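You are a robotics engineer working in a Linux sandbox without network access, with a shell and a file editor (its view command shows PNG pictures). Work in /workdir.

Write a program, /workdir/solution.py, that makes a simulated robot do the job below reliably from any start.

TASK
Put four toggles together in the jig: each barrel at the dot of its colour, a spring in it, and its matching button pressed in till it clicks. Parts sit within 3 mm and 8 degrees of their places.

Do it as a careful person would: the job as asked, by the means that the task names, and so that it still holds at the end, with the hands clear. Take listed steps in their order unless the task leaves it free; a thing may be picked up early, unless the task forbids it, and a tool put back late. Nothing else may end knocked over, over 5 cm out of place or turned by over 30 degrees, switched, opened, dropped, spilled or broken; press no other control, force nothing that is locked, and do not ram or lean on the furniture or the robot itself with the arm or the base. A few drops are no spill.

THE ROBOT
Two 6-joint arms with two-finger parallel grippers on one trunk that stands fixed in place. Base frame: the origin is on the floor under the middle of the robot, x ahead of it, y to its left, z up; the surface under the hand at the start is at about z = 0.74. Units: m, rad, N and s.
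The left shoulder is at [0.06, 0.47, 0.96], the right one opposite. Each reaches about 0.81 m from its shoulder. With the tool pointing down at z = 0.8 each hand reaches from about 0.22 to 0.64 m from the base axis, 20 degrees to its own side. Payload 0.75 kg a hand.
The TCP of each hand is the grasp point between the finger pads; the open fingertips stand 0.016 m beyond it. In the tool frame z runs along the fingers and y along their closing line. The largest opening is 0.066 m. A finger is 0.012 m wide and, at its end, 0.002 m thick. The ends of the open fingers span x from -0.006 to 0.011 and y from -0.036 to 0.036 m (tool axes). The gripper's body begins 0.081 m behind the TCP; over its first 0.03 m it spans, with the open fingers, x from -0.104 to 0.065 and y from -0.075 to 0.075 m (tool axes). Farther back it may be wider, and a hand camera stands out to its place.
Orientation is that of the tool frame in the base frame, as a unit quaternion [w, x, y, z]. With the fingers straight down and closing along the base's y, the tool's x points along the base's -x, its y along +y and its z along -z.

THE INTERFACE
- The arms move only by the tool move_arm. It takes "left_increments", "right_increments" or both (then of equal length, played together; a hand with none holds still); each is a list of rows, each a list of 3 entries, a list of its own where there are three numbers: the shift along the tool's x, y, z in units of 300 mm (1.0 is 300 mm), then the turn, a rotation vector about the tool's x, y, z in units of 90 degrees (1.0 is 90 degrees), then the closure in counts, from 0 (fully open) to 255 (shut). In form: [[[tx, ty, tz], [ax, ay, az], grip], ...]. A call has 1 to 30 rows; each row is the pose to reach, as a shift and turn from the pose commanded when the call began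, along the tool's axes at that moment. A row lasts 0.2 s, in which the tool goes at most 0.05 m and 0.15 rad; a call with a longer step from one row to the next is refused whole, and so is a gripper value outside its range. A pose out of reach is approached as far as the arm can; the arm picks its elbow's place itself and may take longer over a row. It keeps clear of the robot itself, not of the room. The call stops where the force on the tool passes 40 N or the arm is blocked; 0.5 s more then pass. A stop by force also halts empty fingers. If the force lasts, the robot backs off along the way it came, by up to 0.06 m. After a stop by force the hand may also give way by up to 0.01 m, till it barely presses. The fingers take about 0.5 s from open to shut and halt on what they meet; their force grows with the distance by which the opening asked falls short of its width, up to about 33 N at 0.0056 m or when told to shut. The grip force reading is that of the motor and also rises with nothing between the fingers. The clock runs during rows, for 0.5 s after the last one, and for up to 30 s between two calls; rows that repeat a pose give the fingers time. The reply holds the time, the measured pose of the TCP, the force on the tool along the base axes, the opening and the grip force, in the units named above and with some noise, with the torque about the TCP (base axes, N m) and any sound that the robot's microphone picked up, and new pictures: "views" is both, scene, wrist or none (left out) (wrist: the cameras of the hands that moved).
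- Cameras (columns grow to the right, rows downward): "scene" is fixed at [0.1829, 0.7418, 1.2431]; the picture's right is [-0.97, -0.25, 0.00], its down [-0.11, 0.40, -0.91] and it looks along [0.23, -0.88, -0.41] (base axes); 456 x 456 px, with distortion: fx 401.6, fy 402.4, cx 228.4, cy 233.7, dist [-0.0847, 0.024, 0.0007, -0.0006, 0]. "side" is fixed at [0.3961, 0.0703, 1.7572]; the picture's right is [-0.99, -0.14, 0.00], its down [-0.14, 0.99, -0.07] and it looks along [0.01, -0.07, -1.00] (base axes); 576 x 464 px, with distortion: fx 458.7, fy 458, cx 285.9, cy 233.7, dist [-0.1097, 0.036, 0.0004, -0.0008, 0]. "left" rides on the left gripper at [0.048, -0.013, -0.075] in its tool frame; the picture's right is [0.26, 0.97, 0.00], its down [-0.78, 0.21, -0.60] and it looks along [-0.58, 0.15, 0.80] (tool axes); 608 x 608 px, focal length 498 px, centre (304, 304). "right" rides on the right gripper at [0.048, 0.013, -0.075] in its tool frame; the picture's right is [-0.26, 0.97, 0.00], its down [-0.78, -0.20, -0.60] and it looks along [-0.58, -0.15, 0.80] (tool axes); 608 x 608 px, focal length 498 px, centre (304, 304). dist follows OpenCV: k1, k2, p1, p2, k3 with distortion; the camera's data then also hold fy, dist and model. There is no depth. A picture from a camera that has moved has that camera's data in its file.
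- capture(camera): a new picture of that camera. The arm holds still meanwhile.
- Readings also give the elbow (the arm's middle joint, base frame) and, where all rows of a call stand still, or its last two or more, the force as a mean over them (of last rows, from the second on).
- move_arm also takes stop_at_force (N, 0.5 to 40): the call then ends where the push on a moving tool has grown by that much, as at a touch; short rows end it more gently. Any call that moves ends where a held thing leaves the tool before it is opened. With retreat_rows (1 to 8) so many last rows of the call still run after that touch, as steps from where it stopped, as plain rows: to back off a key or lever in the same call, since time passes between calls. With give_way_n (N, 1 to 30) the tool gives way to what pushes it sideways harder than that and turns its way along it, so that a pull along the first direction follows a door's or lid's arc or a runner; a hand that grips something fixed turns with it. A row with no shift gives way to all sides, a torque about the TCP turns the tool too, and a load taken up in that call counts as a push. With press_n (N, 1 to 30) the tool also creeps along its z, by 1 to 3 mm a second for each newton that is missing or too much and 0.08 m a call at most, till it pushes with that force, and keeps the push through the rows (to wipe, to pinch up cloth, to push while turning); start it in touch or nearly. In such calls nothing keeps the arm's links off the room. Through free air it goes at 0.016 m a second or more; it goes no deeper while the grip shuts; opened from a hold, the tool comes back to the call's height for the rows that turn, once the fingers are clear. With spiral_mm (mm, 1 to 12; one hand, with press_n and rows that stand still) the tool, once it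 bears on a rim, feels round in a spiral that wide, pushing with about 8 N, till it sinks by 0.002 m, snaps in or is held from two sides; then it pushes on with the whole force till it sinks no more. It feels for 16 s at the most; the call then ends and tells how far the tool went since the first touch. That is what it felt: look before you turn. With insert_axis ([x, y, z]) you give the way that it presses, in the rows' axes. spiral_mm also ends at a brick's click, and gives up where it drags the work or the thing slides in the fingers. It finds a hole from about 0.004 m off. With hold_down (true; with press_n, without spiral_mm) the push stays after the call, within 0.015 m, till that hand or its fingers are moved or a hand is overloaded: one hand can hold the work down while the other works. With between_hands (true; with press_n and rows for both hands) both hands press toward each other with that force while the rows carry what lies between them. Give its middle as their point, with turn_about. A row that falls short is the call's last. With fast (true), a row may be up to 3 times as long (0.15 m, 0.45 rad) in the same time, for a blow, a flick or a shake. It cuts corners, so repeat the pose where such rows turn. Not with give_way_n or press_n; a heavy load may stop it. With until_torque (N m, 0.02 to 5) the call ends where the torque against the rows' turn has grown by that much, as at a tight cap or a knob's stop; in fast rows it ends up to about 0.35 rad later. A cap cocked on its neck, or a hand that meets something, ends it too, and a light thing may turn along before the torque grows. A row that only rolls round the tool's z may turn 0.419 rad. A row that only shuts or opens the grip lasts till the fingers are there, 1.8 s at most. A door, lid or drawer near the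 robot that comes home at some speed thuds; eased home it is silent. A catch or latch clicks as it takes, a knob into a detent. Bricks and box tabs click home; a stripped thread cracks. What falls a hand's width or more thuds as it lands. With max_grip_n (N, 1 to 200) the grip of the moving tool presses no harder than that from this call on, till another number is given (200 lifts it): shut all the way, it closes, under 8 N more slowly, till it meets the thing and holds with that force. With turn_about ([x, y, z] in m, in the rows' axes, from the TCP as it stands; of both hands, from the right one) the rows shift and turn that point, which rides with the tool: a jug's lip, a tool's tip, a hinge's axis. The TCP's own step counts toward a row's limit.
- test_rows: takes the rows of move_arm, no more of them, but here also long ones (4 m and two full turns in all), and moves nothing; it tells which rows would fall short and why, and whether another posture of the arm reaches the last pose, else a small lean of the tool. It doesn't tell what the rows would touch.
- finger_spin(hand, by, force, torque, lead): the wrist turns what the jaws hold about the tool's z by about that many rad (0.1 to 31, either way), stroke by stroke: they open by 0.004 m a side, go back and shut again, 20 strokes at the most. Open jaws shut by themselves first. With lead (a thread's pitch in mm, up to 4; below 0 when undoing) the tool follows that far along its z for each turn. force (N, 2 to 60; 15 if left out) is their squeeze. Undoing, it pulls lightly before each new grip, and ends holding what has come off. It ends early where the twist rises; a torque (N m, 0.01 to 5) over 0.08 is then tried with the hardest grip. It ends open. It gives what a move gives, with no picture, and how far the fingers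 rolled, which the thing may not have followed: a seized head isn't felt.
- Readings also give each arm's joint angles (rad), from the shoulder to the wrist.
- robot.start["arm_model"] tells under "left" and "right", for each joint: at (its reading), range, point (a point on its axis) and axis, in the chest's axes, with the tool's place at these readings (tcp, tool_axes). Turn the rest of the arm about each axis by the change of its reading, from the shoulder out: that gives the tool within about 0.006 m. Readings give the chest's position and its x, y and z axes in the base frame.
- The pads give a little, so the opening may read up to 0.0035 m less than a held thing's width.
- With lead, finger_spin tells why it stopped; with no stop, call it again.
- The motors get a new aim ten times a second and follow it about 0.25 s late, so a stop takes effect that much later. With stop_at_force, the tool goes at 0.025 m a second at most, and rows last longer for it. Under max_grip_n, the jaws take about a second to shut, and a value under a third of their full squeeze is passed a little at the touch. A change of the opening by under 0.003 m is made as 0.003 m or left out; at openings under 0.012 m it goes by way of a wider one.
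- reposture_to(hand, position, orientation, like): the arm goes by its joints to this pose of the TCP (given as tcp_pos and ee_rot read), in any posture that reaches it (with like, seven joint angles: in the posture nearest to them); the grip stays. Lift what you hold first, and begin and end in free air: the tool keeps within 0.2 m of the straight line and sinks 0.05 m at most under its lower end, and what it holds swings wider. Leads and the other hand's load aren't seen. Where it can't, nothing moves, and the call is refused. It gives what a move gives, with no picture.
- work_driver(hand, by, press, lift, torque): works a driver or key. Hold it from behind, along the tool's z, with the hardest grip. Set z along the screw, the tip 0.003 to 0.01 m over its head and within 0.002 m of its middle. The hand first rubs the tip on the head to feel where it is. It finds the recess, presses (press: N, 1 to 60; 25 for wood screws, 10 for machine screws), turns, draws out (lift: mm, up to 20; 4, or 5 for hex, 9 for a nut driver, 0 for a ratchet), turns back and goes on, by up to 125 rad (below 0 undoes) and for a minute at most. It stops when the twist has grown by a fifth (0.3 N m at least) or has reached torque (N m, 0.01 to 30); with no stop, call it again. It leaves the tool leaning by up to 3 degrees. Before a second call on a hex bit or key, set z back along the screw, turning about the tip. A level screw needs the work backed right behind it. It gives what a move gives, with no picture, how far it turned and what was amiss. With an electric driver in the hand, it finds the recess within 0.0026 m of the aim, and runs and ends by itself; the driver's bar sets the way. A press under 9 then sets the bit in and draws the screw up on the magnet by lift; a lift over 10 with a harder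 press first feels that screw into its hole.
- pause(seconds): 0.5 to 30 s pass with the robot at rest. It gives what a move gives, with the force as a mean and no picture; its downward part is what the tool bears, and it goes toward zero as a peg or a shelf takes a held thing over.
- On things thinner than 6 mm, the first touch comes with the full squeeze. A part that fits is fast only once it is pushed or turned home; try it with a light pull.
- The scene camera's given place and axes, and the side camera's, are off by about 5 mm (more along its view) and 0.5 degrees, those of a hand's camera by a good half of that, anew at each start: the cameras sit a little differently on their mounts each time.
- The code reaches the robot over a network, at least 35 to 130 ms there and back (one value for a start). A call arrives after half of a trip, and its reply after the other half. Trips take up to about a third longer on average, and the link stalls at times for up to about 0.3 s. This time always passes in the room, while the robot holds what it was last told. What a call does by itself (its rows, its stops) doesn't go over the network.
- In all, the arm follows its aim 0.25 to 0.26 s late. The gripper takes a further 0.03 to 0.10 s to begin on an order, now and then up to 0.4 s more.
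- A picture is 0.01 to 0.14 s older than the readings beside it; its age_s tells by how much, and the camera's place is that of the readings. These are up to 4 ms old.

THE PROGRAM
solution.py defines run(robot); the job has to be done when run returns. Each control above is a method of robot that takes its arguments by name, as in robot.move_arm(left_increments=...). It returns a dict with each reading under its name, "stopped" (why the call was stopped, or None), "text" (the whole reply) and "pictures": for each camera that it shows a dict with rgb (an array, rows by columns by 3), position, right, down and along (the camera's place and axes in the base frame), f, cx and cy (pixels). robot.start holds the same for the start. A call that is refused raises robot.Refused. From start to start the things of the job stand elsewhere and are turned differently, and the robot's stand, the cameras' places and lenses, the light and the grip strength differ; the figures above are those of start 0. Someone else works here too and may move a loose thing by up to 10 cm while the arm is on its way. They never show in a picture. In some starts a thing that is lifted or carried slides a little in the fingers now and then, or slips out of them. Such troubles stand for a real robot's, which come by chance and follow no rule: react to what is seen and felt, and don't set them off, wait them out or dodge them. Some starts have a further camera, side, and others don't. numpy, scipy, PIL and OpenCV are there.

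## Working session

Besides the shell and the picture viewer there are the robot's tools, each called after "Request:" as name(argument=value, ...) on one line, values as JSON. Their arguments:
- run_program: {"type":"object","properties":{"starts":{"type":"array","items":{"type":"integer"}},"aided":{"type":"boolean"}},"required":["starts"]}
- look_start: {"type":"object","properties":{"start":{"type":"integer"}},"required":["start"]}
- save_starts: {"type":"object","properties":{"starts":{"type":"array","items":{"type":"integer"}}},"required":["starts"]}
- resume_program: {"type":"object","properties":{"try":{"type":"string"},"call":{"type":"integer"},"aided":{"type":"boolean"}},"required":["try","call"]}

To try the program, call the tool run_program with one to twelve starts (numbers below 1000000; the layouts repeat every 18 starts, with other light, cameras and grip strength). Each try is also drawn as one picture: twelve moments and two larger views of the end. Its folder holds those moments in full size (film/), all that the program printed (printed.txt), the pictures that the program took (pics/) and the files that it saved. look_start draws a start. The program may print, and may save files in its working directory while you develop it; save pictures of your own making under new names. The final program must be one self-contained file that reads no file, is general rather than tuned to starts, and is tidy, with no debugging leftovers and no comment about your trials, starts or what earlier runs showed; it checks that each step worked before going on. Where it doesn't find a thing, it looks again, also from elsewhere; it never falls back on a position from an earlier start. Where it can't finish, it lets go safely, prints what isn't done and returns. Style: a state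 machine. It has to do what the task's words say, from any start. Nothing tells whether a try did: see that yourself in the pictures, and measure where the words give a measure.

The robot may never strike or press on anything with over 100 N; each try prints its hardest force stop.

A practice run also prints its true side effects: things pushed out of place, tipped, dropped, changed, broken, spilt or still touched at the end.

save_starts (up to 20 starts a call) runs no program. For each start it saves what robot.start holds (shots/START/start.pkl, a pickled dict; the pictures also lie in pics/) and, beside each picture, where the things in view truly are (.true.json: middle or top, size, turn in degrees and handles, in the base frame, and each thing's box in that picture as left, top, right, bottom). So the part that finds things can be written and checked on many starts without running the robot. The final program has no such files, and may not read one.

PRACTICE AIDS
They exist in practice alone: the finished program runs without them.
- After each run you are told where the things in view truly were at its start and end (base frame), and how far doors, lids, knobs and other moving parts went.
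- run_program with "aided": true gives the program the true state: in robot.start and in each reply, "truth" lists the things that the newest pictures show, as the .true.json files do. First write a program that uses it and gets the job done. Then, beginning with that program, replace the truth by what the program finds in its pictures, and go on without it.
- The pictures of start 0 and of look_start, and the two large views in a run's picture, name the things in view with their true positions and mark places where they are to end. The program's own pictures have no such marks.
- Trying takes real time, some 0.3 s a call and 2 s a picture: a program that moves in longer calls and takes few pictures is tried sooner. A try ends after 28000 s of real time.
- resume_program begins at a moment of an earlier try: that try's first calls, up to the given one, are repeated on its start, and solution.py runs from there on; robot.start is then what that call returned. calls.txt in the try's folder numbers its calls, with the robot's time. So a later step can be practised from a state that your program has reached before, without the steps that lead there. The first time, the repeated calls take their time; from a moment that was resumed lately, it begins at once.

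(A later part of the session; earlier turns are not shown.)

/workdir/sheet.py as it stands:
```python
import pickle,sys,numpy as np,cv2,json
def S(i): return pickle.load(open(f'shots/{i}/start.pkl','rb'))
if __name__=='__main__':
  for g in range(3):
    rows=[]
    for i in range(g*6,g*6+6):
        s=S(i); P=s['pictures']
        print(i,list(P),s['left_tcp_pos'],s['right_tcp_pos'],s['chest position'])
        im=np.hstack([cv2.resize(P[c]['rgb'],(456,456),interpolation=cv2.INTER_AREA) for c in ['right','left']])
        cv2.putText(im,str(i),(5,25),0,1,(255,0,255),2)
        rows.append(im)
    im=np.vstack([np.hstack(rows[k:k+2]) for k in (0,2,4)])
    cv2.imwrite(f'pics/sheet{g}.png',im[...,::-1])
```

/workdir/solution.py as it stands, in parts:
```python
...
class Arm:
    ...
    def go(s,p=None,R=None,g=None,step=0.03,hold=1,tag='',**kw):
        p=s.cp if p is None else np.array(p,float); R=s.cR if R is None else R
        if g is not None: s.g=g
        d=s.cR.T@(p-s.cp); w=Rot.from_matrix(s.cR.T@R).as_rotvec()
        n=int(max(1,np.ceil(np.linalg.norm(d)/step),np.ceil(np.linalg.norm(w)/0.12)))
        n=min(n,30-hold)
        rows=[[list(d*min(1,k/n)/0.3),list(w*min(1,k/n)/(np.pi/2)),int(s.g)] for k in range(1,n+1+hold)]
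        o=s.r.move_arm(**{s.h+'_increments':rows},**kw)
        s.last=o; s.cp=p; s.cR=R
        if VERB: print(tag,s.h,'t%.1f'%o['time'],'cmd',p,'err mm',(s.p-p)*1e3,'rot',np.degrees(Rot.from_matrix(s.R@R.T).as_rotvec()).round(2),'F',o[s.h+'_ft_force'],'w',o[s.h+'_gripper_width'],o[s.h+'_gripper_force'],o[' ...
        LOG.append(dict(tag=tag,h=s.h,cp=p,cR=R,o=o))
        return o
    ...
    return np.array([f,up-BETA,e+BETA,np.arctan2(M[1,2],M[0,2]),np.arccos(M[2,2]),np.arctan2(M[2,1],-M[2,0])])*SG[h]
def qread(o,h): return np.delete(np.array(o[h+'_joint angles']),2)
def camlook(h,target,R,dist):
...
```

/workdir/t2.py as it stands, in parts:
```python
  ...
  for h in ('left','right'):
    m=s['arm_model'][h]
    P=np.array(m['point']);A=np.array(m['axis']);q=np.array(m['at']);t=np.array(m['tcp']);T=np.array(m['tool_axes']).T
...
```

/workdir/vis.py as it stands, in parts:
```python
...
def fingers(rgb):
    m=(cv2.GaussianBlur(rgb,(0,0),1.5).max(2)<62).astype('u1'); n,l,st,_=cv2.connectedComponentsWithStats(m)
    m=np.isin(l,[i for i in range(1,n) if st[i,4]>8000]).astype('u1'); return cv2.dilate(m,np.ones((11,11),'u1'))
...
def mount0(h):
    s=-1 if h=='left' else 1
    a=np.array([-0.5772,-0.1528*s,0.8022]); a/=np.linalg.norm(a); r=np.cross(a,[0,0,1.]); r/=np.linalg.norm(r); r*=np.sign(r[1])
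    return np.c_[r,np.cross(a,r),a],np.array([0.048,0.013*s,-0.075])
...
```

View /workdir/pics/a.png

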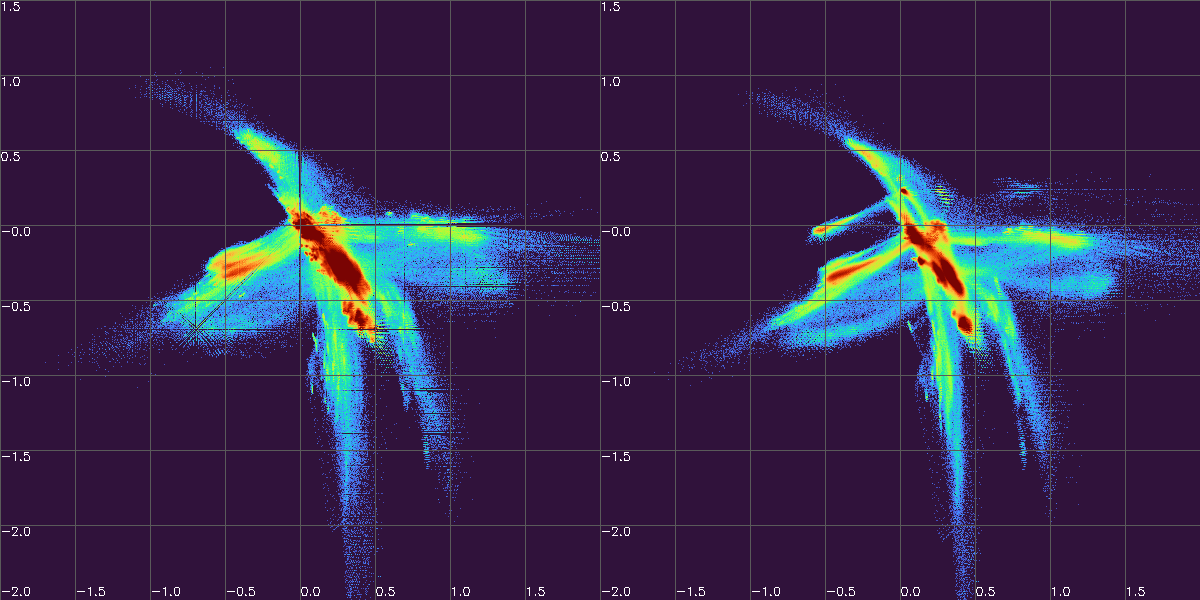

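```bash
cd /workdir && mkdir -p old src && mv t[0-9]*.py jigposes.pkl old/ && cp solution.py old/sol007.py
cat > src/10_head.py <<'E'
"""Puts four toggles together in the jig: barrels first, then springs, then buttons.

All places are kept in one frame that is tied to the jig. Each arm learns its joint offsets
by looking at the jig, and every grasp and insertion is measured by that arm's own camera.
"""
import enum
import itertools
from dataclasses import dataclass, field

import cv2
import numpy as np
from scipy.optimize import least_squares, minimize
from scipy.spatial.transform import Rotation

MM = 0.001
DEG = np.pi / 180
TABLE = 0.74
COLOURS = ("red", "yellow", "green", "blue")


# ---------------------------------------------------------------- poses (4 x 4, also in stacks)

def move(x=0.0, y=0.0, z=0.0):
    x, y, z = np.broadcast_arrays(x, y, z)
    pose = np.tile(np.eye(4), x.shape + (1, 1))
    pose[..., :3, 3] = np.stack([x, y, z], -1)
    return pose


def turn(axis, angle):
    i, j = {"x": (1, 2), "y": (2, 0), "z": (0, 1)}[axis]
    pose = np.tile(np.eye(4), np.shape(angle) + (1, 1))
    pose[..., i, i] = pose[..., j, j] = np.cos(angle)
    pose[..., j, i] = np.sin(angle)
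    pose[..., i, j] = -np.sin(angle)
    return pose


def pose_of(step):
    """The pose given by a shift and a rotation vector."""
    pose = np.eye(4)
    pose[:3, :3] = cv2.Rodrigues(np.array(step[3:], float))[0]
    pose[:3, 3] = step[:3]
    return pose


def step_of(pose):
    return np.r_[pose[:3, 3], Rotation.from_matrix(pose[:3, :3]).as_rotvec()]


def inverse(pose):
    return np.linalg.inv(pose)


def carry(pose, points):
    return np.asarray(points) @ np.swapaxes(pose[..., :3, :3], -1, -2) + (
        pose[:3, 3] if pose.ndim == 2 else pose[..., None, :3, 3])


def place_of(pose):
    return pose[..., :3, 3]


def pointing(yaw, tilt):
    """A hand that points down, leaning by tilt so that its fingers reach out towards yaw."""
    return turn("z", yaw) @ turn("y", np.pi - np.asarray(tilt))


def norm(vectors):
    return np.linalg.norm(vectors, axis=-1)


def grid(*axes):
    return np.array(list(itertools.product(*axes)), float)


def robust_solve(errors, start, sigma, scale, rounds=3):
    """Gauss-Newton with Cauchy weights on the errors and a normal prior around zero."""
    x = np.array(start, float)
    for _ in range(rounds):
        now = errors(x)
        slope = np.array([(errors(x + step) - now) / 1e-5 for step in np.eye(len(x)) * 1e-5]).T
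        weight = 1 / (1 + (now / scale) ** 2)
        x -= np.linalg.solve(slope.T @ (slope * weight[:, None]) + np.diag(1 / sigma ** 2),
                             slope.T @ (weight * now) + x / sigma ** 2)
    return x


E
cat > src/20_arm.py <<'E'
# ---------------------------------------------------------------- the arms

UPPER_ARM = np.array([0.0595, 0.3])
FOREARM = 0.3
WRIST_TO_TCP = 0.2
FULL_OPENING = 0.066
PINCH = move(3 * MM, 0, 14.5 * MM)  # the hand's frame: where the fingertips meet, from the TCP
JOINT_SAG = np.array([0, 11, -5, 0, 4, 0]) * 1e-3  # reading less command, apart from friction
JOINT_FRICTION = np.array([2, 14, 6, 3, 3, 3]) * 1e-3  # how far a moving joint trails its command


class Interrupted(Exception):
    """A move ended early: by force, by reach, or because the part left the fingers."""


class Arm:
    def __init__(self, robot, side):
        self.robot, self.side = robot, side
        self.outward = 1 if side == "left" else -1
        self.signs = np.array([-1, 1, 1, -1, 1, -1]) if side == "left" else np.ones(6)
        model = robot.start["arm_model"][side]
        self.shoulder = np.add(robot.start["chest position"], model["point"][1])
        self.limits = np.delete(model["range"], 2, 0).T
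        self.offsets, self.base = np.zeros(6), np.zeros(3)
        along = np.array([-0.5772, 0.1528 * self.outward, 0.8022])
        right = np.array([along[1] * 1.0, -along[0], 0]) / norm(along[:2])
        self.mount = inverse(PINCH) @ move(0.048, -0.013 * self.outward, -0.075)
        self.mount[:3, :3] = np.c_[right, np.cross(along, right), along]
        self.opening = FULL_OPENING
        self.heading = np.zeros(6)
        self.adrift = True
        self.read(robot.start)
        self.aim = self.joints
        self.command = self.joints

    def forward(self, joints):
        """The TCP as the robot reckons it."""
        q = np.moveaxis(np.asarray(joints) * self.signs, -1, 0)
        return (move(*self.shoulder) @ turn("z", q[0]) @ turn("y", q[1])
                @ move(UPPER_ARM[0], 0, UPPER_ARM[1]) @ turn("y", q[2]) @ move(z=FOREARM)
                @ turn("z", q[3]) @ turn("y", q[4]) @ turn("z", q[5]) @ move(z=WRIST_TO_TCP))

    def hand_at(self, joints):
        return move(*self.base) @ self.forward(joints + self.offsets) @ PINCH

    def joints_for(self, hand):
        """The readings that put the hand at a pose; not a number where it is out of reach."""
        tcp = hand @ inverse(PINCH)
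        wrist = place_of(tcp) - tcp[..., :3, 2] * WRIST_TO_TCP - self.shoulder - self.base
        upper, crook = norm(UPPER_ARM), np.arctan2(*UPPER_ARM)
        cosine = (norm(wrist) ** 2 - upper ** 2 - FOREARM ** 2) / (2 * upper * FOREARM)
        bend = np.arccos(np.where(np.abs(cosine) < 1, cosine, np.nan))
        waist = np.arctan2(wrist[..., 1], wrist[..., 0])
        lean = (np.arctan2(norm(wrist[..., :2]), wrist[..., 2])
                - np.arctan2(FOREARM * np.sin(bend), upper + FOREARM * np.cos(bend)))
        rest = turn("y", -lean - bend) @ turn("z", -waist) @ tcp
        joints = np.stack([waist, lean - crook, bend + crook,
                           np.arctan2(rest[..., 1, 2], rest[..., 0, 2]),
                           np.arccos(rest[..., 2, 2].clip(-1, 1)),
                           np.arctan2(rest[..., 2, 1], -rest[..., 2, 0])], -1)
        return joints * self.signs - self.offsets

    def strain(self, joints):
        """How awkward a posture is; infinite near a joint's stop, full stretch or a straight wrist."""
        elbow, wrist = joints[..., 2], joints[..., 4]
        fine = (((joints > self.limits[0] + 0.1) & (joints < self.limits[1] - 0.1)).all(-1)
                & (elbow > 0.5) & (wrist > 0.3))
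        cost = 6 * np.maximum(0, 1.0 - elbow) ** 2 + 4 * np.maximum(0, 0.7 - wrist) ** 2
        return np.where(fine, cost + 0.05 * joints[..., 3] ** 2 + 0.05 * joints[..., 5] ** 2, np.inf)

    @property
    def hand(self):
        return self.hand_at(self.joints)

    def read(self, reply):
        """Takes in a reply. The TCP's place refines the joint angles, which are coarser."""
        joints = np.delete(reply[self.side + "_joint angles"], 2)
        places = place_of(self.forward(joints + np.vstack([np.zeros(6), np.eye(6) * 1e-5])))
        slope = (places[1:] - places[0]) / 1e-5
        miss = reply[self.side + "_tcp_pos"] - places[0]
        self.joints = joints + slope @ np.linalg.solve(slope.T @ slope + 0.01 * np.eye(3), miss)
        self.width = reply[self.side + "_gripper_width"]
        self.force = np.array(reply[self.side + "_ft_force"])
        self.reply = reply

    def rows(self, commands):
        steps = [step_of(pose) for pose in inverse(self.forward(self.command)) @ self.forward(commands)]
        grip = int(round(255 * (1 - self.opening / FULL_OPENING)))
        return [[(step[:3] / 0.3).tolist(), (step[3:] / (np.pi / 2)).tolist(), grip] for step in steps]

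    def follow(self, path, opening=None, look=False, rest=1):
        """Plays joint angles, one set a row, leading each joint by its sag and friction."""
        if opening is not None:
            self.opening = opening
        commands = []
        for joints in list(path) + [path[-1]] * rest:
            self.heading = np.clip(self.heading + (joints - self.aim) / 0.0015, -1, 1)
            self.aim = joints
            commands.append(joints - JOINT_SAG + JOINT_FRICTION * self.heading)
        while commands:
            batch, commands = np.array(commands[:30]), commands[30:]
            options = {"views": "wrist"} if look and not commands else {}
            self.read(self.robot.move_arm(**{self.side + "_increments": self.rows(batch)}, **options))
            self.command = batch[-1]
            if self.reply["stopped"] or "out of reach" in self.reply["text"]:
                self.aim = self.command = self.joints
                self.adrift = True
                raise Interrupted(self.reply["stopped"] or "out of reach")
        return View(self) if look else None

    def stay(self, rows=1, **options):
        return self.follow([self.aim], rest=rows - 1, **options)

    def between(self, start, goal, stride=25 * MM):
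        """Evenly spaced joint angles after start, up to goal, that keep within a row's limits."""
        poses = self.forward(np.linspace(start, goal, 9))
        steps = np.array([step_of(pose) for pose in inverse(poses[:-1]) @ poses[1:]])
        count = np.ceil(8 * max(norm(steps[:, :3]).max() / stride, norm(steps[:, 3:]).max() / 0.09, 0.01))
        return list(np.linspace(start, goal, int(count) + 1)[1:])

    def anchor(self):
        """Restates the commanded pose in full, as rows only give changes. Needs free air."""
        tcp = self.forward(self.command)
        x, y, z, w = Rotation.from_matrix(tcp[:3, :3]).as_quat().tolist()
        self.read(self.robot.reposture_to(hand=self.side, position=place_of(tcp).tolist(), orientation=[w, x, y, z],
                                          like=np.insert(self.command, 2, 0).tolist()))
        self.adrift = False

    def can_reach(self, path):
        """Asks the robot whether it would get to all of these joint angles."""
        reply = self.robot.test_rows(**{self.side + "_increments": self.rows(np.array(path))})
        return "short" not in reply["text"]

    def facing(self, target, height, turned):
        """The hand's pose, turned as given and that high over a target, that shows it above the fingers."""
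        ray = turned[..., :3, :3] @ self.mount[:3, :3] @ [0, -0.3, 1]
        lens = turned[..., :3, :3] @ place_of(self.mount)
        spot = target - lens + ray * ((height + lens[..., 2]) / ray[..., 2])[..., None]
        return move(*np.moveaxis(spot, -1, 0)) @ turned


E
cat > src/30_view.py <<'E'
# ---------------------------------------------------------------- pictures

def finger_corners(width, depth):
    """The corners of both fingers' sections at some depths behind their tips: finger, corner, depth."""
    depth = np.asarray(depth, float)
    inner, outer, z = width / 2 + 0.1 * depth, width / 2 + 2.86 * MM + 0.41 * depth, 0.96 * MM - depth
    rear, front = -4.67 * MM - 0.36 * depth, 4.88 * MM + 0.21 * depth
    one = np.array([[rear, inner, z], [front, inner, z], [front, outer, z], [rear, outer, z]]).transpose(0, 2, 1)
    return np.array([one, one * [1, -1, 1]])


def segment(start, end, count, trim=0.15):
    """Points along an edge, each followed by the edge's direction."""
    start, end = np.asarray(start, float), np.asarray(end, float)
    share = np.linspace(trim, 1 - trim, count)[:, None]
    return np.c_[start + (end - start) * share, np.tile((end - start) / norm(end - start), (count, 1))]


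def polygon(corners, counts, trim=0.15):
    return np.vstack([segment(start, end, count, trim)
                      for start, end, count in zip(corners, np.roll(corners, -1, 0), itertools.cycle(counts))])


def circle(pose, radius, count):
    angle = np.arange(count) * 2 * np.pi / count
    out = np.c_[np.cos(angle), np.sin(angle), 0 * angle]
    return np.c_[carry(pose, out * radius), np.cross([0, 0, 1], out) @ pose[:3, :3].T]


def sample(image, pixels):
    """An image's values at pixels of any shape; zero outside."""
    flat = np.asarray(pixels, np.float32).reshape(-1, 2)
    padded = np.resize(flat, (-(-len(flat) // 256), 256, 2))
    values = cv2.remap(image, padded, None, cv2.INTER_LINEAR).reshape((-1,) + image.shape[2:])
    return values[:len(flat)].reshape(np.shape(pixels)[:-1] + image.shape[2:])


def paint(mask, pixels, value=1):
    """Fills the convex hull of some pixels."""
    hull = cv2.convexHull((np.clip(pixels, -4000, 4000) * 8).round().astype(np.int32))
    return cv2.fillConvexPoly(mask, hull, value, shift=3)


def grow(mask, pixels):
    return cv2.dilate(mask, cv2.getStructuringElement(cv2.MORPH_ELLIPSE, (2 * pixels + 1,) * 2))


class View:
    """A picture of a hand's camera, with the arm's readings. Poses in its methods are in the camera's frame."""

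    def __init__(self, arm):
        picture = arm.reply["pictures"][arm.side]
        self.arm, self.joints, self.width = arm, arm.joints, arm.width
        self.rgb, self.focal = np.asarray(picture["rgb"]), picture["f"]
        self.centre = np.array([picture["cx"], picture["cy"]]) - 0.5

    @property
    def camera(self):
        return self.arm.hand_at(self.joints) @ self.arm.mount

    def pixels(self, pose, points):
        seen = carry(pose, points)
        return seen[..., :2] / np.maximum(seen[..., 2:], 0.005) * self.focal + self.centre

    def ground(self, pixels, height):
        """Where the rays through some pixels reach a height."""
        slopes = (np.asarray(pixels) - self.centre) / self.focal
        camera = self.camera
        rays = np.concatenate([slopes, np.ones_like(slopes[..., :1])], -1) @ camera[:3, :3].T
        return place_of(camera) + rays * (height - camera[2, 3]) / np.minimum(rays[..., 2:], -0.01)

    def logs(self, blur=0.8):
        return np.log(cv2.GaussianBlur(self.rgb.astype(np.float32), (0, 0), blur) + 4)

    def chroma(self):
        logs = self.logs(1.0)
        return logs[..., 0] - logs[..., 1], logs[..., 2] - logs[..., 1], logs.max(2) > np.log(30)

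    def colour(self, name):
        r, b, lit = self.chroma()
        mask = {"red": (r > 0.45) & (b > -0.42 * r) & (b < 0.3),
                "yellow": (b < -0.5) & (r < np.minimum(0.02 - 0.45 * b, 0.58)) & (r > -0.1),
                "green": (r < -0.2) & (b < 0.05),
                "blue": (b > 0.3) & (r < 0.15)}[name]
        return (mask & lit).astype(np.uint8)

    def open_to_view(self, margin=3):
        """The pixels that the fingers leave free."""
        mask = np.zeros(self.rgb.shape[:2], np.uint8)
        for finger in finger_corners(self.width, [0, 65 * MM]):
            paint(mask, self.pixels(inverse(self.arm.mount), finger.reshape(-1, 3)))
        return 1 - grow(mask, margin)

    def blobs(self, mask, least):
        """The middle, area and pixels of each patch of a mask."""
        count, labels, stats, middles = cv2.connectedComponentsWithStats(mask)
        return [(middles[i], stats[i, 4], labels == i) for i in range(1, count) if stats[i, 4] >= least]

    def normals(self, pose, edges):
        pixels = self.pixels(pose, edges[:, :3])
        along = self.pixels(pose, edges[:, :3] + edges[:, 3:] * 1e-4) - pixels
        along /= norm(along)[:, None] + 1e-12
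        return pixels, along[:, ::-1] * [1, -1]

    def find_edges(self, logs, pixels, normals, reach):
        """The offset along each normal of the clearest edge within reach, and its contrast."""
        steps = np.arange(-reach - 1, reach + 1.01, 0.5)
        line = pixels[:, None] + steps[:, None] * normals[:, None]
        sideways = (normals[:, ::-1] * [1.5, -1.5])[:, None]
        profile = sum(sample(logs, line + side * sideways) for side in (-1, 0, 1)) / 3
        contrast, steps = norm(profile[:, 2:] - profile[:, :-2]), steps[1:-1]
        best = (contrast * np.exp(-0.6 * (steps / reach) ** 2)).argmax(1).clip(1, len(steps) - 2)
        before, peak, after = (contrast[np.arange(len(best)), best + k] for k in (-1, 0, 1))
        finer = (0.5 * (before - after) / np.minimum(before - 2 * peak + after, -1e-6)).clip(-1, 1)
        return steps[best] + 0.5 * finer, peak

    def fit_edges(self, model, posed, sigma, free, reaches, start=None):
        """Lays a model's edges on the picture's.

        posed turns parameters (zero as expected, sigma their spread) into the model's pose.
        Gives the parameters, the share of the edges in view that were met, and how many those are.
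        """
        logs, sigma = self.logs(), np.asarray(sigma, float)
        x = np.zeros(len(sigma)) if start is None else start
        free = cv2.erode(free, np.ones((3, 3), np.uint8), borderValue=0)
        for reach in reaches:
            edges = model(posed(x))
            pixels, normals = self.normals(posed(x), edges)
            offsets, contrast = self.find_edges(logs, pixels, normals, reach)
            found = pixels + normals * offsets[:, None]
            shown = (sample(free, pixels) > 0) & (np.abs(pixels - self.centre).max(1) < self.centre.min() - reach - 2)
            used = shown & (contrast > 0.025) & (sample(free, found) > 0)
            if used.sum() < 8:
                return x, 0.0, 0

            def errors(x):
                return ((self.pixels(posed(x), edges[used, :3]) - found[used]) * normals[used]).sum(1) / 0.7

            x = robust_solve(errors, x, sigma, max(reach / 3, 0.8))
        met = int((np.abs(errors(x)) < 1.3).sum())
        return x, met / shown.sum(), met


E
cat > src/40_jig.py <<'E'
# ---------------------------------------------------------------- the jig, and calibration on it

JIG_TOP = TABLE + 18 * MM
POCKET_DEPTH = 10 * MM
POCKETS = np.array([[0, (1.5 - k) * 52 * MM, 0] for k in range(4)])
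DOTS = POCKETS + [-26 * MM, 0, 0.8 * MM]
DOT_RADIUS = 8.93 * MM
JIG_OUTLINE = np.array([[24, 103.8, 0], [-39.5, 103.8, 0], [-39.5, -103.8, 0], [24, -103.8, 0]]) * MM


def jig_edges():
    half = np.array([[10.33, 9.35, 0], [5.15, 14.08, 0], [-5.15, 14.08, 0], [-10.33, 9.35, 0]]) * MM
    return np.vstack([polygon(np.vstack([half, -half]) + pocket, (2, 4, 2, 6), 0.25) for pocket in POCKETS]
                     + [circle(move(*dot), DOT_RADIUS, 24) for dot in DOTS]
                     + [polygon(JIG_OUTLINE, (12, 40), 0.04)])


JIG_EDGES = jig_edges()


def dots_in(view):
    """The colour, pixel and place of each coloured patch that is about as large as a dot."""
    free, camera, dots = view.open_to_view(), view.camera, []
    for colour in COLOURS:
        for pixel, area, _ in view.blobs(view.colour(colour) & free, 40):
            spot, right, down = view.ground(pixel + np.array([[0, 0], [1, 0], [0, 1]]), JIG_TOP)
            share = area * norm(np.cross(right - spot, down - spot)) / (np.pi * DOT_RADIUS ** 2)
            if 0.6 < share < 1.5 and norm(spot - place_of(camera)) < 0.8:
                dots.append((colour, pixel, spot))
    return dots


def spot_jig(view):
    """The jig's pose and the colours of its dots, if the view shows all four in their row."""
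    dots = dots_in(view)
    for row in itertools.product(*([dot for dot in dots if dot[0] == colour] for colour in COLOURS)):
        row = sorted(row, key=lambda dot: -dot[2][1])
        spots = np.array([dot[2] for dot in row])
        along = spots[0] - spots[3]
        jig = move(*spots.mean(0)) @ turn("z", np.arctan2(-along[0], along[1])) @ move(*-DOTS.mean(0))
        if norm(carry(jig, DOTS) - spots).max() < 10 * MM:
            order = [dot[0] for dot in row]
            if jig_in(view, jig, order) is not None:
                jig[2, 3] = JIG_TOP
                return jig, order
    return None


def jig_in(view, jig, order):
    """The empty jig's pose in a view's camera, or None."""
    expected = inverse(view.camera) @ jig
    pixels = view.pixels(expected, DOTS)
    dots = [(order.index(colour), pixel) for colour, pixel, _ in dots_in(view)]
    pairs = []
    for slot, pixel in dots:
        slip = pixel - pixels[slot]
        near = {k: other for k, other in dots if norm(other - pixels[k] - slip) < 25}
        if norm(slip) < 130 and len(near) > len(pairs):
            pairs = list(near.items())
    if len(pairs) < 2:
        return None
    slots, seen = (np.array(column) for column in zip(*pairs))
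    sigma = np.array([0.02, 0.02, 0.01, 0.05, 0.05, 0.05])

    def posed(x):
        return expected @ pose_of(x)

    x = robust_solve(lambda x: (view.pixels(posed(x), DOTS[slots]) - seen).ravel() / 2, np.zeros(6), sigma, 100)
    x, share, count = view.fit_edges(lambda pose: JIG_EDGES, posed, sigma, view.open_to_view(), (9, 7, 5, 3, 2), x)
    return posed(x) if share > 0.6 and count > 100 else None


def measure_mount(views):
    """The camera's true seat on the hand, from the edges of the open fingers that all the views share."""
    view, mount = View(views[0].arm), views[0].arm.mount
    view.rgb = np.median([other.rgb for other in views], 0).clip(25, 255)
    edges = []
    for corners in finger_corners(FULL_OPENING, [0, 22 * MM, 45 * MM]):
        edges += [segment(corners[0, 0], corners[0, 2], 24, 0.05), segment(corners[0, 0], corners[1, 0], 8, 0.12),
                  segment(corners[2, 0], corners[2, 1], 14, 0.05)]
    edges = np.vstack(edges)
    shifts = grid(*[np.arange(-9, 10) * MM] * 3)
    pixels = view.pixels(inverse(mount @ move(*shifts.T)), edges[:, :3])
    across = 4 * view.normals(inverse(mount), edges)[1]
    light = view.logs(2).max(2)
    best = shifts[np.abs(sample(light, pixels + across) - sample(light, pixels - across)).clip(0, 1).sum(1).argmax()]
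    x, share, _ = view.fit_edges(lambda pose: edges, lambda x: inverse(mount @ pose_of(x)), [3 * MM] * 3 + [0.3 * DEG] * 3,
                                 np.ones(light.shape, np.uint8), (8, 5, 3, 2), np.r_[best, 0, 0, 0])
    return mount @ pose_of(x) if share > 0.7 else None


def calibrate(arm, jig, sightings):
    """Sets the arm's joint offsets and base so that the sightings of the jig agree. Gives the misfit in mm."""
    joints = np.array([view.joints for view, _ in sightings])
    spread = np.r_[np.array([3, 0.6, 0.6, 3, 3, 3]) * DEG, 0.03, 0.03, 0.005]

    def misses(x):
        arm.offsets, arm.base = x[:6], x[6:]
        found = arm.hand_at(joints) @ arm.mount @ np.array([seen for _, seen in sightings])
        return np.array([step_of(pose) for pose in inverse(jig) @ found]) / np.repeat([0.4 * MM, 0.2 * DEG], 3)

    x = least_squares(lambda x: np.r_[misses(x).ravel(), x / spread], np.r_[arm.offsets, arm.base],
                      x_scale=spread, loss="soft_l1", f_scale=2).x
    return 0.4 * np.median(norm(misses(x)[:, :3]))


def calibration_postures(arm, jig, count):
    """Postures that look at the jig from well over it and differ as much as possible."""
    yaw, tilt, roll, height, along = grid(range(-20, 101, 15), range(0, 41, 10), (-15, 0, 15),
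                                          (0.07, 0.11, 0.15), (-0.03, 0.03)).T
    targets = carry(jig, np.c_[0 * along - 0.01, along, 0 * along])
    hands = arm.facing(targets, height, pointing(-arm.outward * yaw * DEG, tilt * DEG) @ turn("x", roll * DEG))
    joints = arm.joints_for(hands)
    joints = joints[(arm.strain(joints) < 1) & (carry(inverse(jig) @ hands, HAND_BODY)[..., 0].max(1) < 0.06)]
    chosen = [np.median(joints, 0)]
    for _ in range(count):
        chosen.append(joints[norm(joints[:, None] - chosen).min(1).argmax()])
    return chosen[1:]


HAND_BODY = np.vstack([grid(np.linspace(-107, 62, 9), np.linspace(-75, 75, 8), [-95]),
                       grid([-107, 62], np.linspace(-75, 75, 8), [-126]),
                       grid([61], np.linspace(-36, 36, 5), [-77])]) * MM


E
cat > build.py <<'E'
import glob,sys
s=''.join(open(f).read() for f in sorted(glob.glob('src/*.py'))).rstrip()+'\n'
open('lib.py','w').write(s)
for h in sys.argv[1:]: s+='\n\n'+open(h).read()
open('solution.py','w').write(s); compile(s,'solution.py','exec'); print(len(s.split('\n')),'lines')
E
cat > h_log.py <<'E'
import pickle as _pk, time as _tm
np.set_printoptions(precision=4,suppress=True,linewidth=200)
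LOG=[]; TAG=['']; _T0=_tm.time()
_follow=Arm.follow
def _f(self,path,**kw):
    try: return _follow(self,path,**kw)
    except Interrupted as e:
        print('INTERRUPTED',TAG[0],e,[l for l in self.reply['text'].split('\n') if not l.startswith(('left_','right_','chest'))]); raise
    finally:
        LOG.append(dict(tag=TAG[0],side=self.side,joints=self.joints,aim=self.aim,command=self.command,heading=self.heading,width=self.width,force=self.force,offsets=self.offsets,base=self.base,mount=self.mount,
            time=self.reply['time'],truth=self.reply.get('truth'),png=cv2.imencode('.png',np.asarray(self.reply['pictures'][self.side]['rgb']))[1] if kw.get('look') and self.reply.get('pictures') else None))
Arm.follow=_f
def dump(robot,**extra): _pk.dump(dict(log=LOG,start={k:v for k,v in robot.start.items() if k!='pictures'},**extra),open('log.pkl','wb'))
E
cat > h_survey.py <<'E'
def run(robot):
    arms=[Arm(robot,'left'),Arm(robot,'right')]; found=None
    def go(a,q,**kw): return a.follow(a.between(a.aim,q),**kw)
    def park(a): go(a,a.joints_for(move(0.32,0.5*a.outward,1.0)@pointing(0,0)))
    try:
        for a in arms: a.anchor()
        park(arms[1])
        for a in arms:
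            views=[]; TAG[0]='survey'
            for y in ((0.24,0.12,0.0) if a.outward>0 else (-0.36,-0.24,-0.12)):
                hs=a.facing(np.array([0.41,y,TABLE]),0.28,pointing(-a.outward*75*DEG+0*np.arange(4),np.arange(4)*10*DEG)); qs=a.joints_for(hs)
                q=qs[(a.strain(qs)+np.arange(4)*0.2).argmin()]
                views.append(go(a,q,look=True))
                f=spot_jig(views[-1]); print(a.side,y,f and (place_of(f[0]),f[1][0]))
                found=found or f
            if not found: break
            jig,order=found; TAG[0]='cal'; S=[]
            todo=calibration_postures(a,jig,7)
            while todo:
                q=todo.pop(int(norm(np.array(todo)-a.aim).argmin())); v=go(a,q,look=True); views.append(v)
                s=jig_in(v,jig,order)
                if s is not None: S.append((v,s))
            m=measure_mount(views); print('mount',m is not None and step_of(inverse(a.mount)@m)*([1e3]*3+[57]*3))
            if m is not None: a.mount=m
            print(len(S),'misfit %.2f'%calibrate(a,jig,S),(a.offsets/DEG).round(1),(a.base/MM).round(1))
            TAG[0]='park'; park(a)
        a=arms[0]
        for p in ((0.3,0.2),(0.15,0.1),(0.9,0)):
            q=a.joints_for(move(min(p[0],.4),p[1],0.8)@pointing(0,0)); r=a.rows(q[None])
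            if p[0]>.8: r[0][0][0]-=1.5
            print(robot.test_rows(left_increments=r))
    finally: dump(robot,found=found)
E
python3 build.py h_log.py h_survey.py && python3 -c "
from lib import *
import vis
from sheet import S
class R: start=S(0)
for s in('left','right'):
    a=Arm(R,s); print(np.abs(a.mount[:3,:3]-vis.mount0(s)[0]).max(), a.joints_for(a.hand)-a.joints, a.hand[:3,3])
    v=View(a); m=measure_mount([v]); print(step_of(inverse(a.mount)@m)); print(np.array(calibration_postures(a,move(.54,0,.758),7)))
"
```

```text
545 lines
1.3043453871097732e-05 [ 0.  0.  0.  0. -0.  0.] [0.3296 0.1173 0.9722]
[ 0.0005  0.0012  0.003   0.0033  0.0066 -0.0057]
[[ 0.2885  0.0301  2.2237  1.0478  0.5908 -1.9143]
 [ 1.1203  0.038   2.2134 -1.0238  0.4249  1.7074]
 [ 1.2301  1.0343  0.6294 -0.6999  1.505   1.637 ]
 [ 0.5781  0.7185  1.1615  0.4937  0.9793 -1.1261]
 [ 0.7412  0.1326  2.0026 -0.0152  0.4266 -0.398 ]
 [ 0.839   1.0436  0.608  -0.2144  1.3357 -0.6106]
 [ 1.0649  0.6858  1.4703 -0.9278  0.6189  1.1426]]
1.3043453871097732e-05 [ 0.  0. -0.  0.  0.  0.] [ 0.3691 -0.1881  1.0047]
[ 0.0009  0.0013  0.0057 -0.0029  0.0003 -0.0014]
[[ 0.2885  0.0301  2.2237  1.0478  0.5908 -1.9143]
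 [ 1.1203  0.038   2.2134 -1.0238  0.4249  1.7074]
 [ 1.2301  1.0343  0.6294 -0.6999  1.505   1.637 ]
 [ 0.5781  0.7185  1.1615  0.4937  0.9793 -1.1261]
 [ 0.7412  0.1326  2.0026 -0.0152  0.4266 -0.398 ]
 [ 0.839   1.0436  0.608  -0.2144  1.3357 -0.6106]
 [ 1.0649  0.6858  1.4703 -0.9278  0.6189  1.1426]]
```

Request:
run_program(starts=[0,6,7], aided=true)

```text
start 0: the program crashed; ended at 83 s after 27 calls; force stops 0; side effects: none; picture: runs/008_start0/film.png
truly, at the start (base frame, m): red toggle barrel middle [0.504, 0.196, 0.757], turned -98.0 degrees; toggle spring middle [0.394, 0.058, 0.753], turned -102.0 degrees; yellow toggle barrel middle [0.399, 0.172, 0.757], turned -70.0 degrees; toggle spring middle [0.387, 0.023, 0.753], turned -102.0 degrees; green toggle barrel middle [0.318, 0.016, 0.757], turned -69.0 degrees; toggle spring middle [0.379, -0.012, 0.753], turned -102.0 degrees; blue toggle barrel middle [0.308, -0.032, 0.757], turned 36.0 degrees; toggle spring middle [0.371, -0.047, 0.753], turned -102.0 degrees; red toggle button middle [0.394, -0.189, 0.759], turned -116.0 degrees; yellow toggle button middle [0.458, -0.167, 0.759], turned -116.0 degrees; green toggle button middle [0.415, -0.146, 0.759], turned -116.0 degrees; blue toggle button middle [0.437, -0.21, 0.759], turned -116.0 degrees; spring holder middle [0.383, 0.005, 0.744], turned -102.0 degrees; button holder middle [0.426, -0.178, 0.745], turned -116.0 degrees; strap buckle middle [0.36, -0.282, 0.746], turned -82.0 degrees; oval cord lock middle [0.5, -0.282, 0.746], turned -160.0 degrees
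truly, at the end (base frame, m): red toggle barrel middle [0.504, 0.196, 0.757], turned -98.0 degrees; toggle spring middle [0.394, 0.058, 0.753], turned -102.0 degrees; yellow toggle barrel middle [0.399, 0.172, 0.757], turned -70.0 degrees; toggle spring middle [0.387, 0.023, 0.753], turned -102.0 degrees; green toggle barrel middle [0.318, 0.016, 0.757], turned -69.0 degrees; toggle spring middle [0.379, -0.012, 0.753], turned -102.0 degrees; blue toggle barrel middle [0.308, -0.032, 0.757], turned 36.0 degrees; toggle spring middle [0.371, -0.047, 0.753], turned -102.0 degrees; red toggle button middle [0.394, -0.189, 0.759], turned -116.0 degrees; yellow toggle button middle [0.458, -0.167, 0.759], turned -116.0 degrees; green toggle button middle [0.415, -0.146, 0.759], turned -116.0 degrees; blue toggle button middle [0.437, -0.21, 0.759], turned -116.0 degrees; sample case middle [0.43, -0.51, 0.75], turned -90.0 degrees; white cord reel middle [0.468, 0.37, 0.761], turned -90.0 degrees; orange cord reel middle [0.529, 0.37, 0.761], turned -90.0 degrees; half-round ring middle [0.43, -0.338, 0.745], turned -105.0 degrees
.759], 'size': [0.023, 0.016, 0.028], 'yaw': -116.0, 'tilt': 0, 'foot_top_z': [0.745, 0.773]}, {'name': 'blue toggle button', 'centre': [0.437, -0.21, 0.759], 'size': [0.023, 0.016, 0.028], 'yaw': -116.0, 'tilt': 0, 'foot_top_z': [0.745, 0.773]}, {'name': 'sample case', 'centre': [0.43, -0.51, 0.75], 'size': [0.27, 0.144, 0.021], 'yaw': -90.0, 'tilt': 0, 'foot_top_z': [0.74, 0.761]}, {'name': 'white cord reel', 'centre': [0.468, 0.37, 0.761], 'size': [0.035, 0.035, 0.042], 'yaw': -90.0, 'tilt': 0, 'foot_top_z': [0.74, 0.782]}, {'name': 'orange cord reel', 'centre': [0.529, 0.37, 0.761], 'size': [0.035, 0.035, 0.042], 'yaw': -90.0, 'tilt': 0, 'foot_top_z':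 [0.74, 0.782]}, {'name': 'half-round ring', 'centre': [0.43, -0.338, 0.745], 'size': [0.034, 0.028, 0.01], 'yaw': -105.0, 'tilt': 0, 'foot_top_z': [0.74, 0.75]}], 'pictures': {}}
  r = _umath_linalg.det(a, signature=signature)
Traceback (most recent call last):
  File "solution.py", line 541, in run
    q=a.joints_for(move(min(p[0],.4),p[1],0.8)@pointing(0,0)); r=a.rows(q[None])
                                                                 ~~~~~~^^^^^^^^^
  File "solution.py", line 175, in rows
    steps = [step_of(pose) for pose in inverse(self.forward(self.command)) @ self.forward(commands)]
             ~~~~~~~^^^^^^
  File "solution.py", line 48, in step_of
    return np.r_[pose[:3, 3], Rotation.from_matrix(pose[:3, :3]).as_rotvec()]
                              ~~~~~~~~~~~~~~~~~~~~^^^^^^^^^^^^^^
  File "scipy/spatial/transform/_rotation.pyx", line 1159, in scipy.spatial.transform._rotation.Rotation.from_matrix
numpy.linalg.LinAlgError: SVD did not converge

start 6: the program ran to its end; ended at 87 s after 29 calls; force stops 0; side effects: none; picture: runs/008_start6/film.png
truly, at the start (base frame, m): red toggle barrel middle [0.452, 0.139, 0.757], turned 115.0 degrees; toggle spring middle [0.325, -0.007, 0.753], turned -91.0 degrees; yellow toggle barrel middle [0.288, 0.114, 0.757], turned 8.0 degrees; toggle spring middle [0.324, -0.043, 0.753], turned -91.0 degrees; green toggle barrel middle [0.451, 0.082, 0.757], turned -89.0 degrees; toggle spring middle [0.323, -0.079, 0.753], turned -91.0 degrees; blue toggle barrel middle [0.381, 0.048, 0.757], turned -44.0 degrees; toggle spring middle [0.323, -0.115, 0.753], turned -91.0 degrees; red toggle button middle [0.392, -0.241, 0.759], turned -114.0 degrees; yellow toggle button middle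 [0.456, -0.218, 0.759], turned -114.0 degrees; green toggle button middle [0.412, -0.198, 0.759], turned -114.0 degrees; blue toggle button middle [0.436, -0.261, 0.759], turned -114.0 degrees; spring holder middle [0.324, -0.061, 0.744], turned -91.0 degrees; button holder middle [0.424, -0.23, 0.745], turned -114.0 degrees; strap buckle middle [0.31, -0.332, 0.746], turned -82.0 degrees; oval cord lock middle [0.45, -0.332, 0.746], turned -160.0 degrees
truly, at the end (base frame, m): red toggle barrel middle [0.452, 0.139, 0.757], turned 115.0 degrees; toggle spring middle [0.325, -0.007, 0.753], turned -91.0 degrees; yellow toggle barrel middle [0.288, 0.114, 0.757], turned 8.0 degrees; toggle spring middle [0.324, -0.043, 0.753], turned -91.0 degrees; green toggle barrel middle [0.451, 0.082, 0.757], turned -89.0 degrees; toggle spring middle [0.323, -0.079, 0.753], turned -91.0 degrees; blue toggle barrel middle [0.381, 0.048, 0.757], turned -44.0 degrees; toggle spring middle [0.323, -0.115, 0.753], turned -91.0 degrees; red toggle button middle [0.392, -0.241, 0.759], turned -114.0 degrees; yellow toggle button middle [0.456, -0.218, 0.759], turned -114.0 degrees; green toggle button middle [0.412, -0.198, 0.759], turned -114.0 degrees; blue toggle button middle [0.436, -0.261, 0.759], turned -114.0 degrees; sample case middle [0.38, -0.56, 0.75], turned -90.0 degrees; half-round ring middle [0.38, -0.388, 0.745], turned -105.0 degrees; folded green shorts middle [0.496, 0.563, 0.763], turned -89.0 degrees; white cord reel middle [0.418, 0.32, 0.761], turned -90.0 degrees
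ched; short by 0.376 m and 0.017 rad; no clear posture reaches the last pose from here)', 'truth': [{'name': 'red toggle barrel', 'centre': [0.452, 0.139, 0.757], 'size': [0.026, 0.019, 0.034], 'yaw': 115.0, 'tilt': 0, 'foot_top_z': [0.74, 0.774]}, {'name': 'toggle spring', 'centre': [0.325, -0.007, 0.753], 'size': [0.011, 0.011, 0.017], 'yaw': -91.0, 'tilt': 0, 'foot_top_z': [0.745, 0.762]}, {'name': 'yellow toggle barrel', 'centre': [0.288, 0.114, 0.757], 'size': [0.026, 0.019, 0.034], 'yaw': 8.0, 'tilt': 0, 'foot_top_z': [0.74, 0.774]}, {'name': 'toggle spring', 'centre': [0.324, -0.043, 0.753], 'size': [0.011, 0.011, 0.017], 'yaw': -91.0, 'tilt': 0, 'foot_top_z': [0.745, 0.762]}, {'name': 'green toggle barrel', 'centre': [0.451, 0.082, 0.757], 'size': [0.026, 0.019, 0.034], 'yaw': -89.0, 'tilt': 0, 'foot_top_z': [0.74, 0.774]}, {'name': 'toggle spring', 'centre': [0.323, -0.079, 0.753], 'size': [0.011, 0.011, 0.017], 'yaw': -91.0, 'tilt': 0, 'foot_top_z': [0.745, 0.762]}, {'name': 'blue toggle barrel', 'centre': [0.381, 0.048, 0.757], 'size': [0.026, 0.019, 0.034], 'yaw': -44.0, 'tilt': 0, 'foot_top_z': [0.74, 0.774]}, {'name': 'toggle spring', 'centre': [0.323, -0.115, 0.753], 'size': [0.011, 0.011, 0.017], 'yaw': -91.0, 'tilt': 0, 'foot_top_z': [0.745, 0.762]}, {'name': 'red toggle button', 'centre': [0.392, -0.241, 0.759], 'size': [0.023, 0.016, 0.028], 'yaw': -114.0, 'tilt': 0, 'foot_top_z': [0.745, 0.773]}, {'name': 'yellow toggle button', 'centre': [0.456, -0.218, 0.759], 'size': [0.023, 0.016, 0.028], 'yaw': -114.0, 'tilt': 0, 'foot_top_z': [0.745, 0.773]}, {'name': 'green toggle button', 'centre': [0.412, -0.198, 0.759], 'size': [0.023, 0.016, 0.028], 'yaw': -114.0, 'tilt': 0, 'foot_top_z': [0.745, 0.773]}, {'name': 'blue toggle button', 'centre': [0.436, -0.261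, 0.759], 'size': [0.023, 0.016, 0.028], 'yaw': -114.0, 'tilt': 0, 'foot_top_z': [0.745, 0.773]}, {'name': 'sample case', 'centre': [0.38, -0.56, 0.75], 'size': [0.27, 0.144, 0.021], 'yaw': -90.0, 'tilt': 0, 'foot_top_z': [0.74, 0.761]}, {'name': 'half-round ring', 'centre': [0.38, -0.388, 0.745], 'size': [0.034, 0.028, 0.01], 'yaw': -105.0, 'tilt': 0, 'foot_top_z': [0.74, 0.75]}, {'name': 'folded green shorts', 'centre': [0.496, 0.563, 0.763], 'size': [0.223, 0.2, 0.015], 'yaw': -89.0, 'tilt': 0, 'foot_top_z': [0.755, 0.77]}, {'name': 'white cord reel', 'centre': [0.418, 0.32, 0.761], 'size': [0.035, 0.035, 0.042], 'yaw': -90.0, 'tilt': 0, 'foot_top_z': [0.74, 0.782]}], 'pictures': {}}

start 7: the program crashed; ended at 80 s after 29 calls; force stops 0; side effects: none; picture: runs/008_start7/film.png
truly, at the start (base frame, m): red toggle barrel middle [0.384, -0.049, 0.757], turned 94.0 degrees; toggle spring middle [0.4, -0.112, 0.753], turned -96.0 degrees; yellow toggle barrel middle [0.416, 0.031, 0.757], turned -56.0 degrees; toggle spring middle [0.397, -0.148, 0.753], turned -96.0 degrees; green toggle barrel middle [0.462, 0.01, 0.757], turned -100.0 degrees; toggle spring middle [0.393, -0.184, 0.753], turned -96.0 degrees; blue toggle barrel middle [0.319, -0.093, 0.757], turned 58.0 degrees; toggle spring middle [0.389, -0.219, 0.753], turned -96.0 degrees; red toggle button middle [0.369, -0.337, 0.759], turned -89.0 degrees; yellow toggle button middle [0.415, -0.288, 0.759], turned -89.0 degrees; green toggle button middle [0.368, -0.289, 0.759], turned -89.0 degrees; blue toggle button middle [0.417, -0.336, 0.759], turned -89.0 degrees; button holder middle [0.392, -0.313, 0.745], turned -89.0 degrees; strap buckle middle [0.36, -0.432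, 0.746], turned -82.0 degrees; oval cord lock middle [0.5, -0.432, 0.746], turned -160.0 degrees; half-round ring middle [0.43, -0.488, 0.745], turned -105.0 degrees
truly, at the end (base frame, m): red toggle barrel middle [0.384, -0.049, 0.757], turned 94.0 degrees; toggle spring middle [0.4, -0.112, 0.753], turned -96.0 degrees; yellow toggle barrel middle [0.416, 0.031, 0.757], turned -56.0 degrees; toggle spring middle [0.397, -0.148, 0.753], turned -96.0 degrees; green toggle barrel middle [0.462, 0.01, 0.757], turned -100.0 degrees; toggle spring middle [0.393, -0.184, 0.753], turned -96.0 degrees; blue toggle barrel middle [0.319, -0.093, 0.757], turned 58.0 degrees; toggle spring middle [0.389, -0.219, 0.753], turned -96.0 degrees; red toggle button middle [0.369, -0.337, 0.759], turned -89.0 degrees; yellow toggle button middle [0.415, -0.288, 0.759], turned -89.0 degrees; green toggle button middle [0.368, -0.289, 0.759], turned -89.0 degrees; blue toggle button middle [0.417, -0.336, 0.759], turned -89.0 degrees; strap buckle middle [0.36, -0.432, 0.746], turned -82.0 degrees; half-round ring middle [0.43, -0.488, 0.745], turned -105.0 degrees; sample case middle [0.43, -0.66, 0.75], turned -90.0 degrees; oval cord lock middle [0.5, -0.432, 0.746], turned -160.0 degrees
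9, 0.759], 'size': [0.023, 0.016, 0.028], 'yaw': -89.0, 'tilt': 0, 'foot_top_z': [0.745, 0.773]}, {'name': 'blue toggle button', 'centre': [0.417, -0.336, 0.759], 'size': [0.023, 0.016, 0.028], 'yaw': -89.0, 'tilt': 0, 'foot_top_z': [0.745, 0.773]}, {'name': 'strap buckle', 'centre': [0.36, -0.432, 0.746], 'size': [0.034, 0.048, 0.012], 'yaw': -82.0, 'tilt': 0, 'foot_top_z': [0.74, 0.752]}, {'name': 'half-round ring', 'centre': [0.43, -0.488, 0.745], 'size': [0.034, 0.028, 0.01], 'yaw': -105.0, 'tilt': 0, 'foot_top_z': [0.74, 0.75]}, {'name': 'sample case', 'centre': [0.43, -0.66, 0.75], 'size': [0.27, 0.144, 0.021], 'yaw': -90.0, 'tilt': 0, 'foot_top_z': [0.74, 0.761]}, {'name': 'oval cord lock', 'centre': [0.5, -0.432, 0.746], 'size': [0.032, 0.019, 0.013], 'yaw': -160.0, 'tilt': 0, 'foot_top_z': [0.74, 0.753]}], 'pictures': {}}
  r = _umath_linalg.det(a, signature=signature)
Traceback (most recent call last):
  File "solution.py", line 541, in run
    q=a.joints_for(move(min(p[0],.4),p[1],0.8)@pointing(0,0)); r=a.rows(q[None])
                                                                 ~~~~~~^^^^^^^^^
  File "solution.py", line 175, in rows
    steps = [step_of(pose) for pose in inverse(self.forward(self.command)) @ self.forward(commands)]
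             ~~~~~~~^^^^^^
  File "solution.py", line 48, in step_of
    return np.r_[pose[:3, 3], Rotation.from_matrix(pose[:3, :3]).as_rotvec()]
                              ~~~~~~~~~~~~~~~~~~~~^^^^^^^^^^^^^^
  File "scipy/spatial/transform/_rotation.pyx", line 1159, in scipy.spatial.transform._rotation.Rotation.from_matrix
numpy.linalg.LinAlgError: SVD did not converge
```

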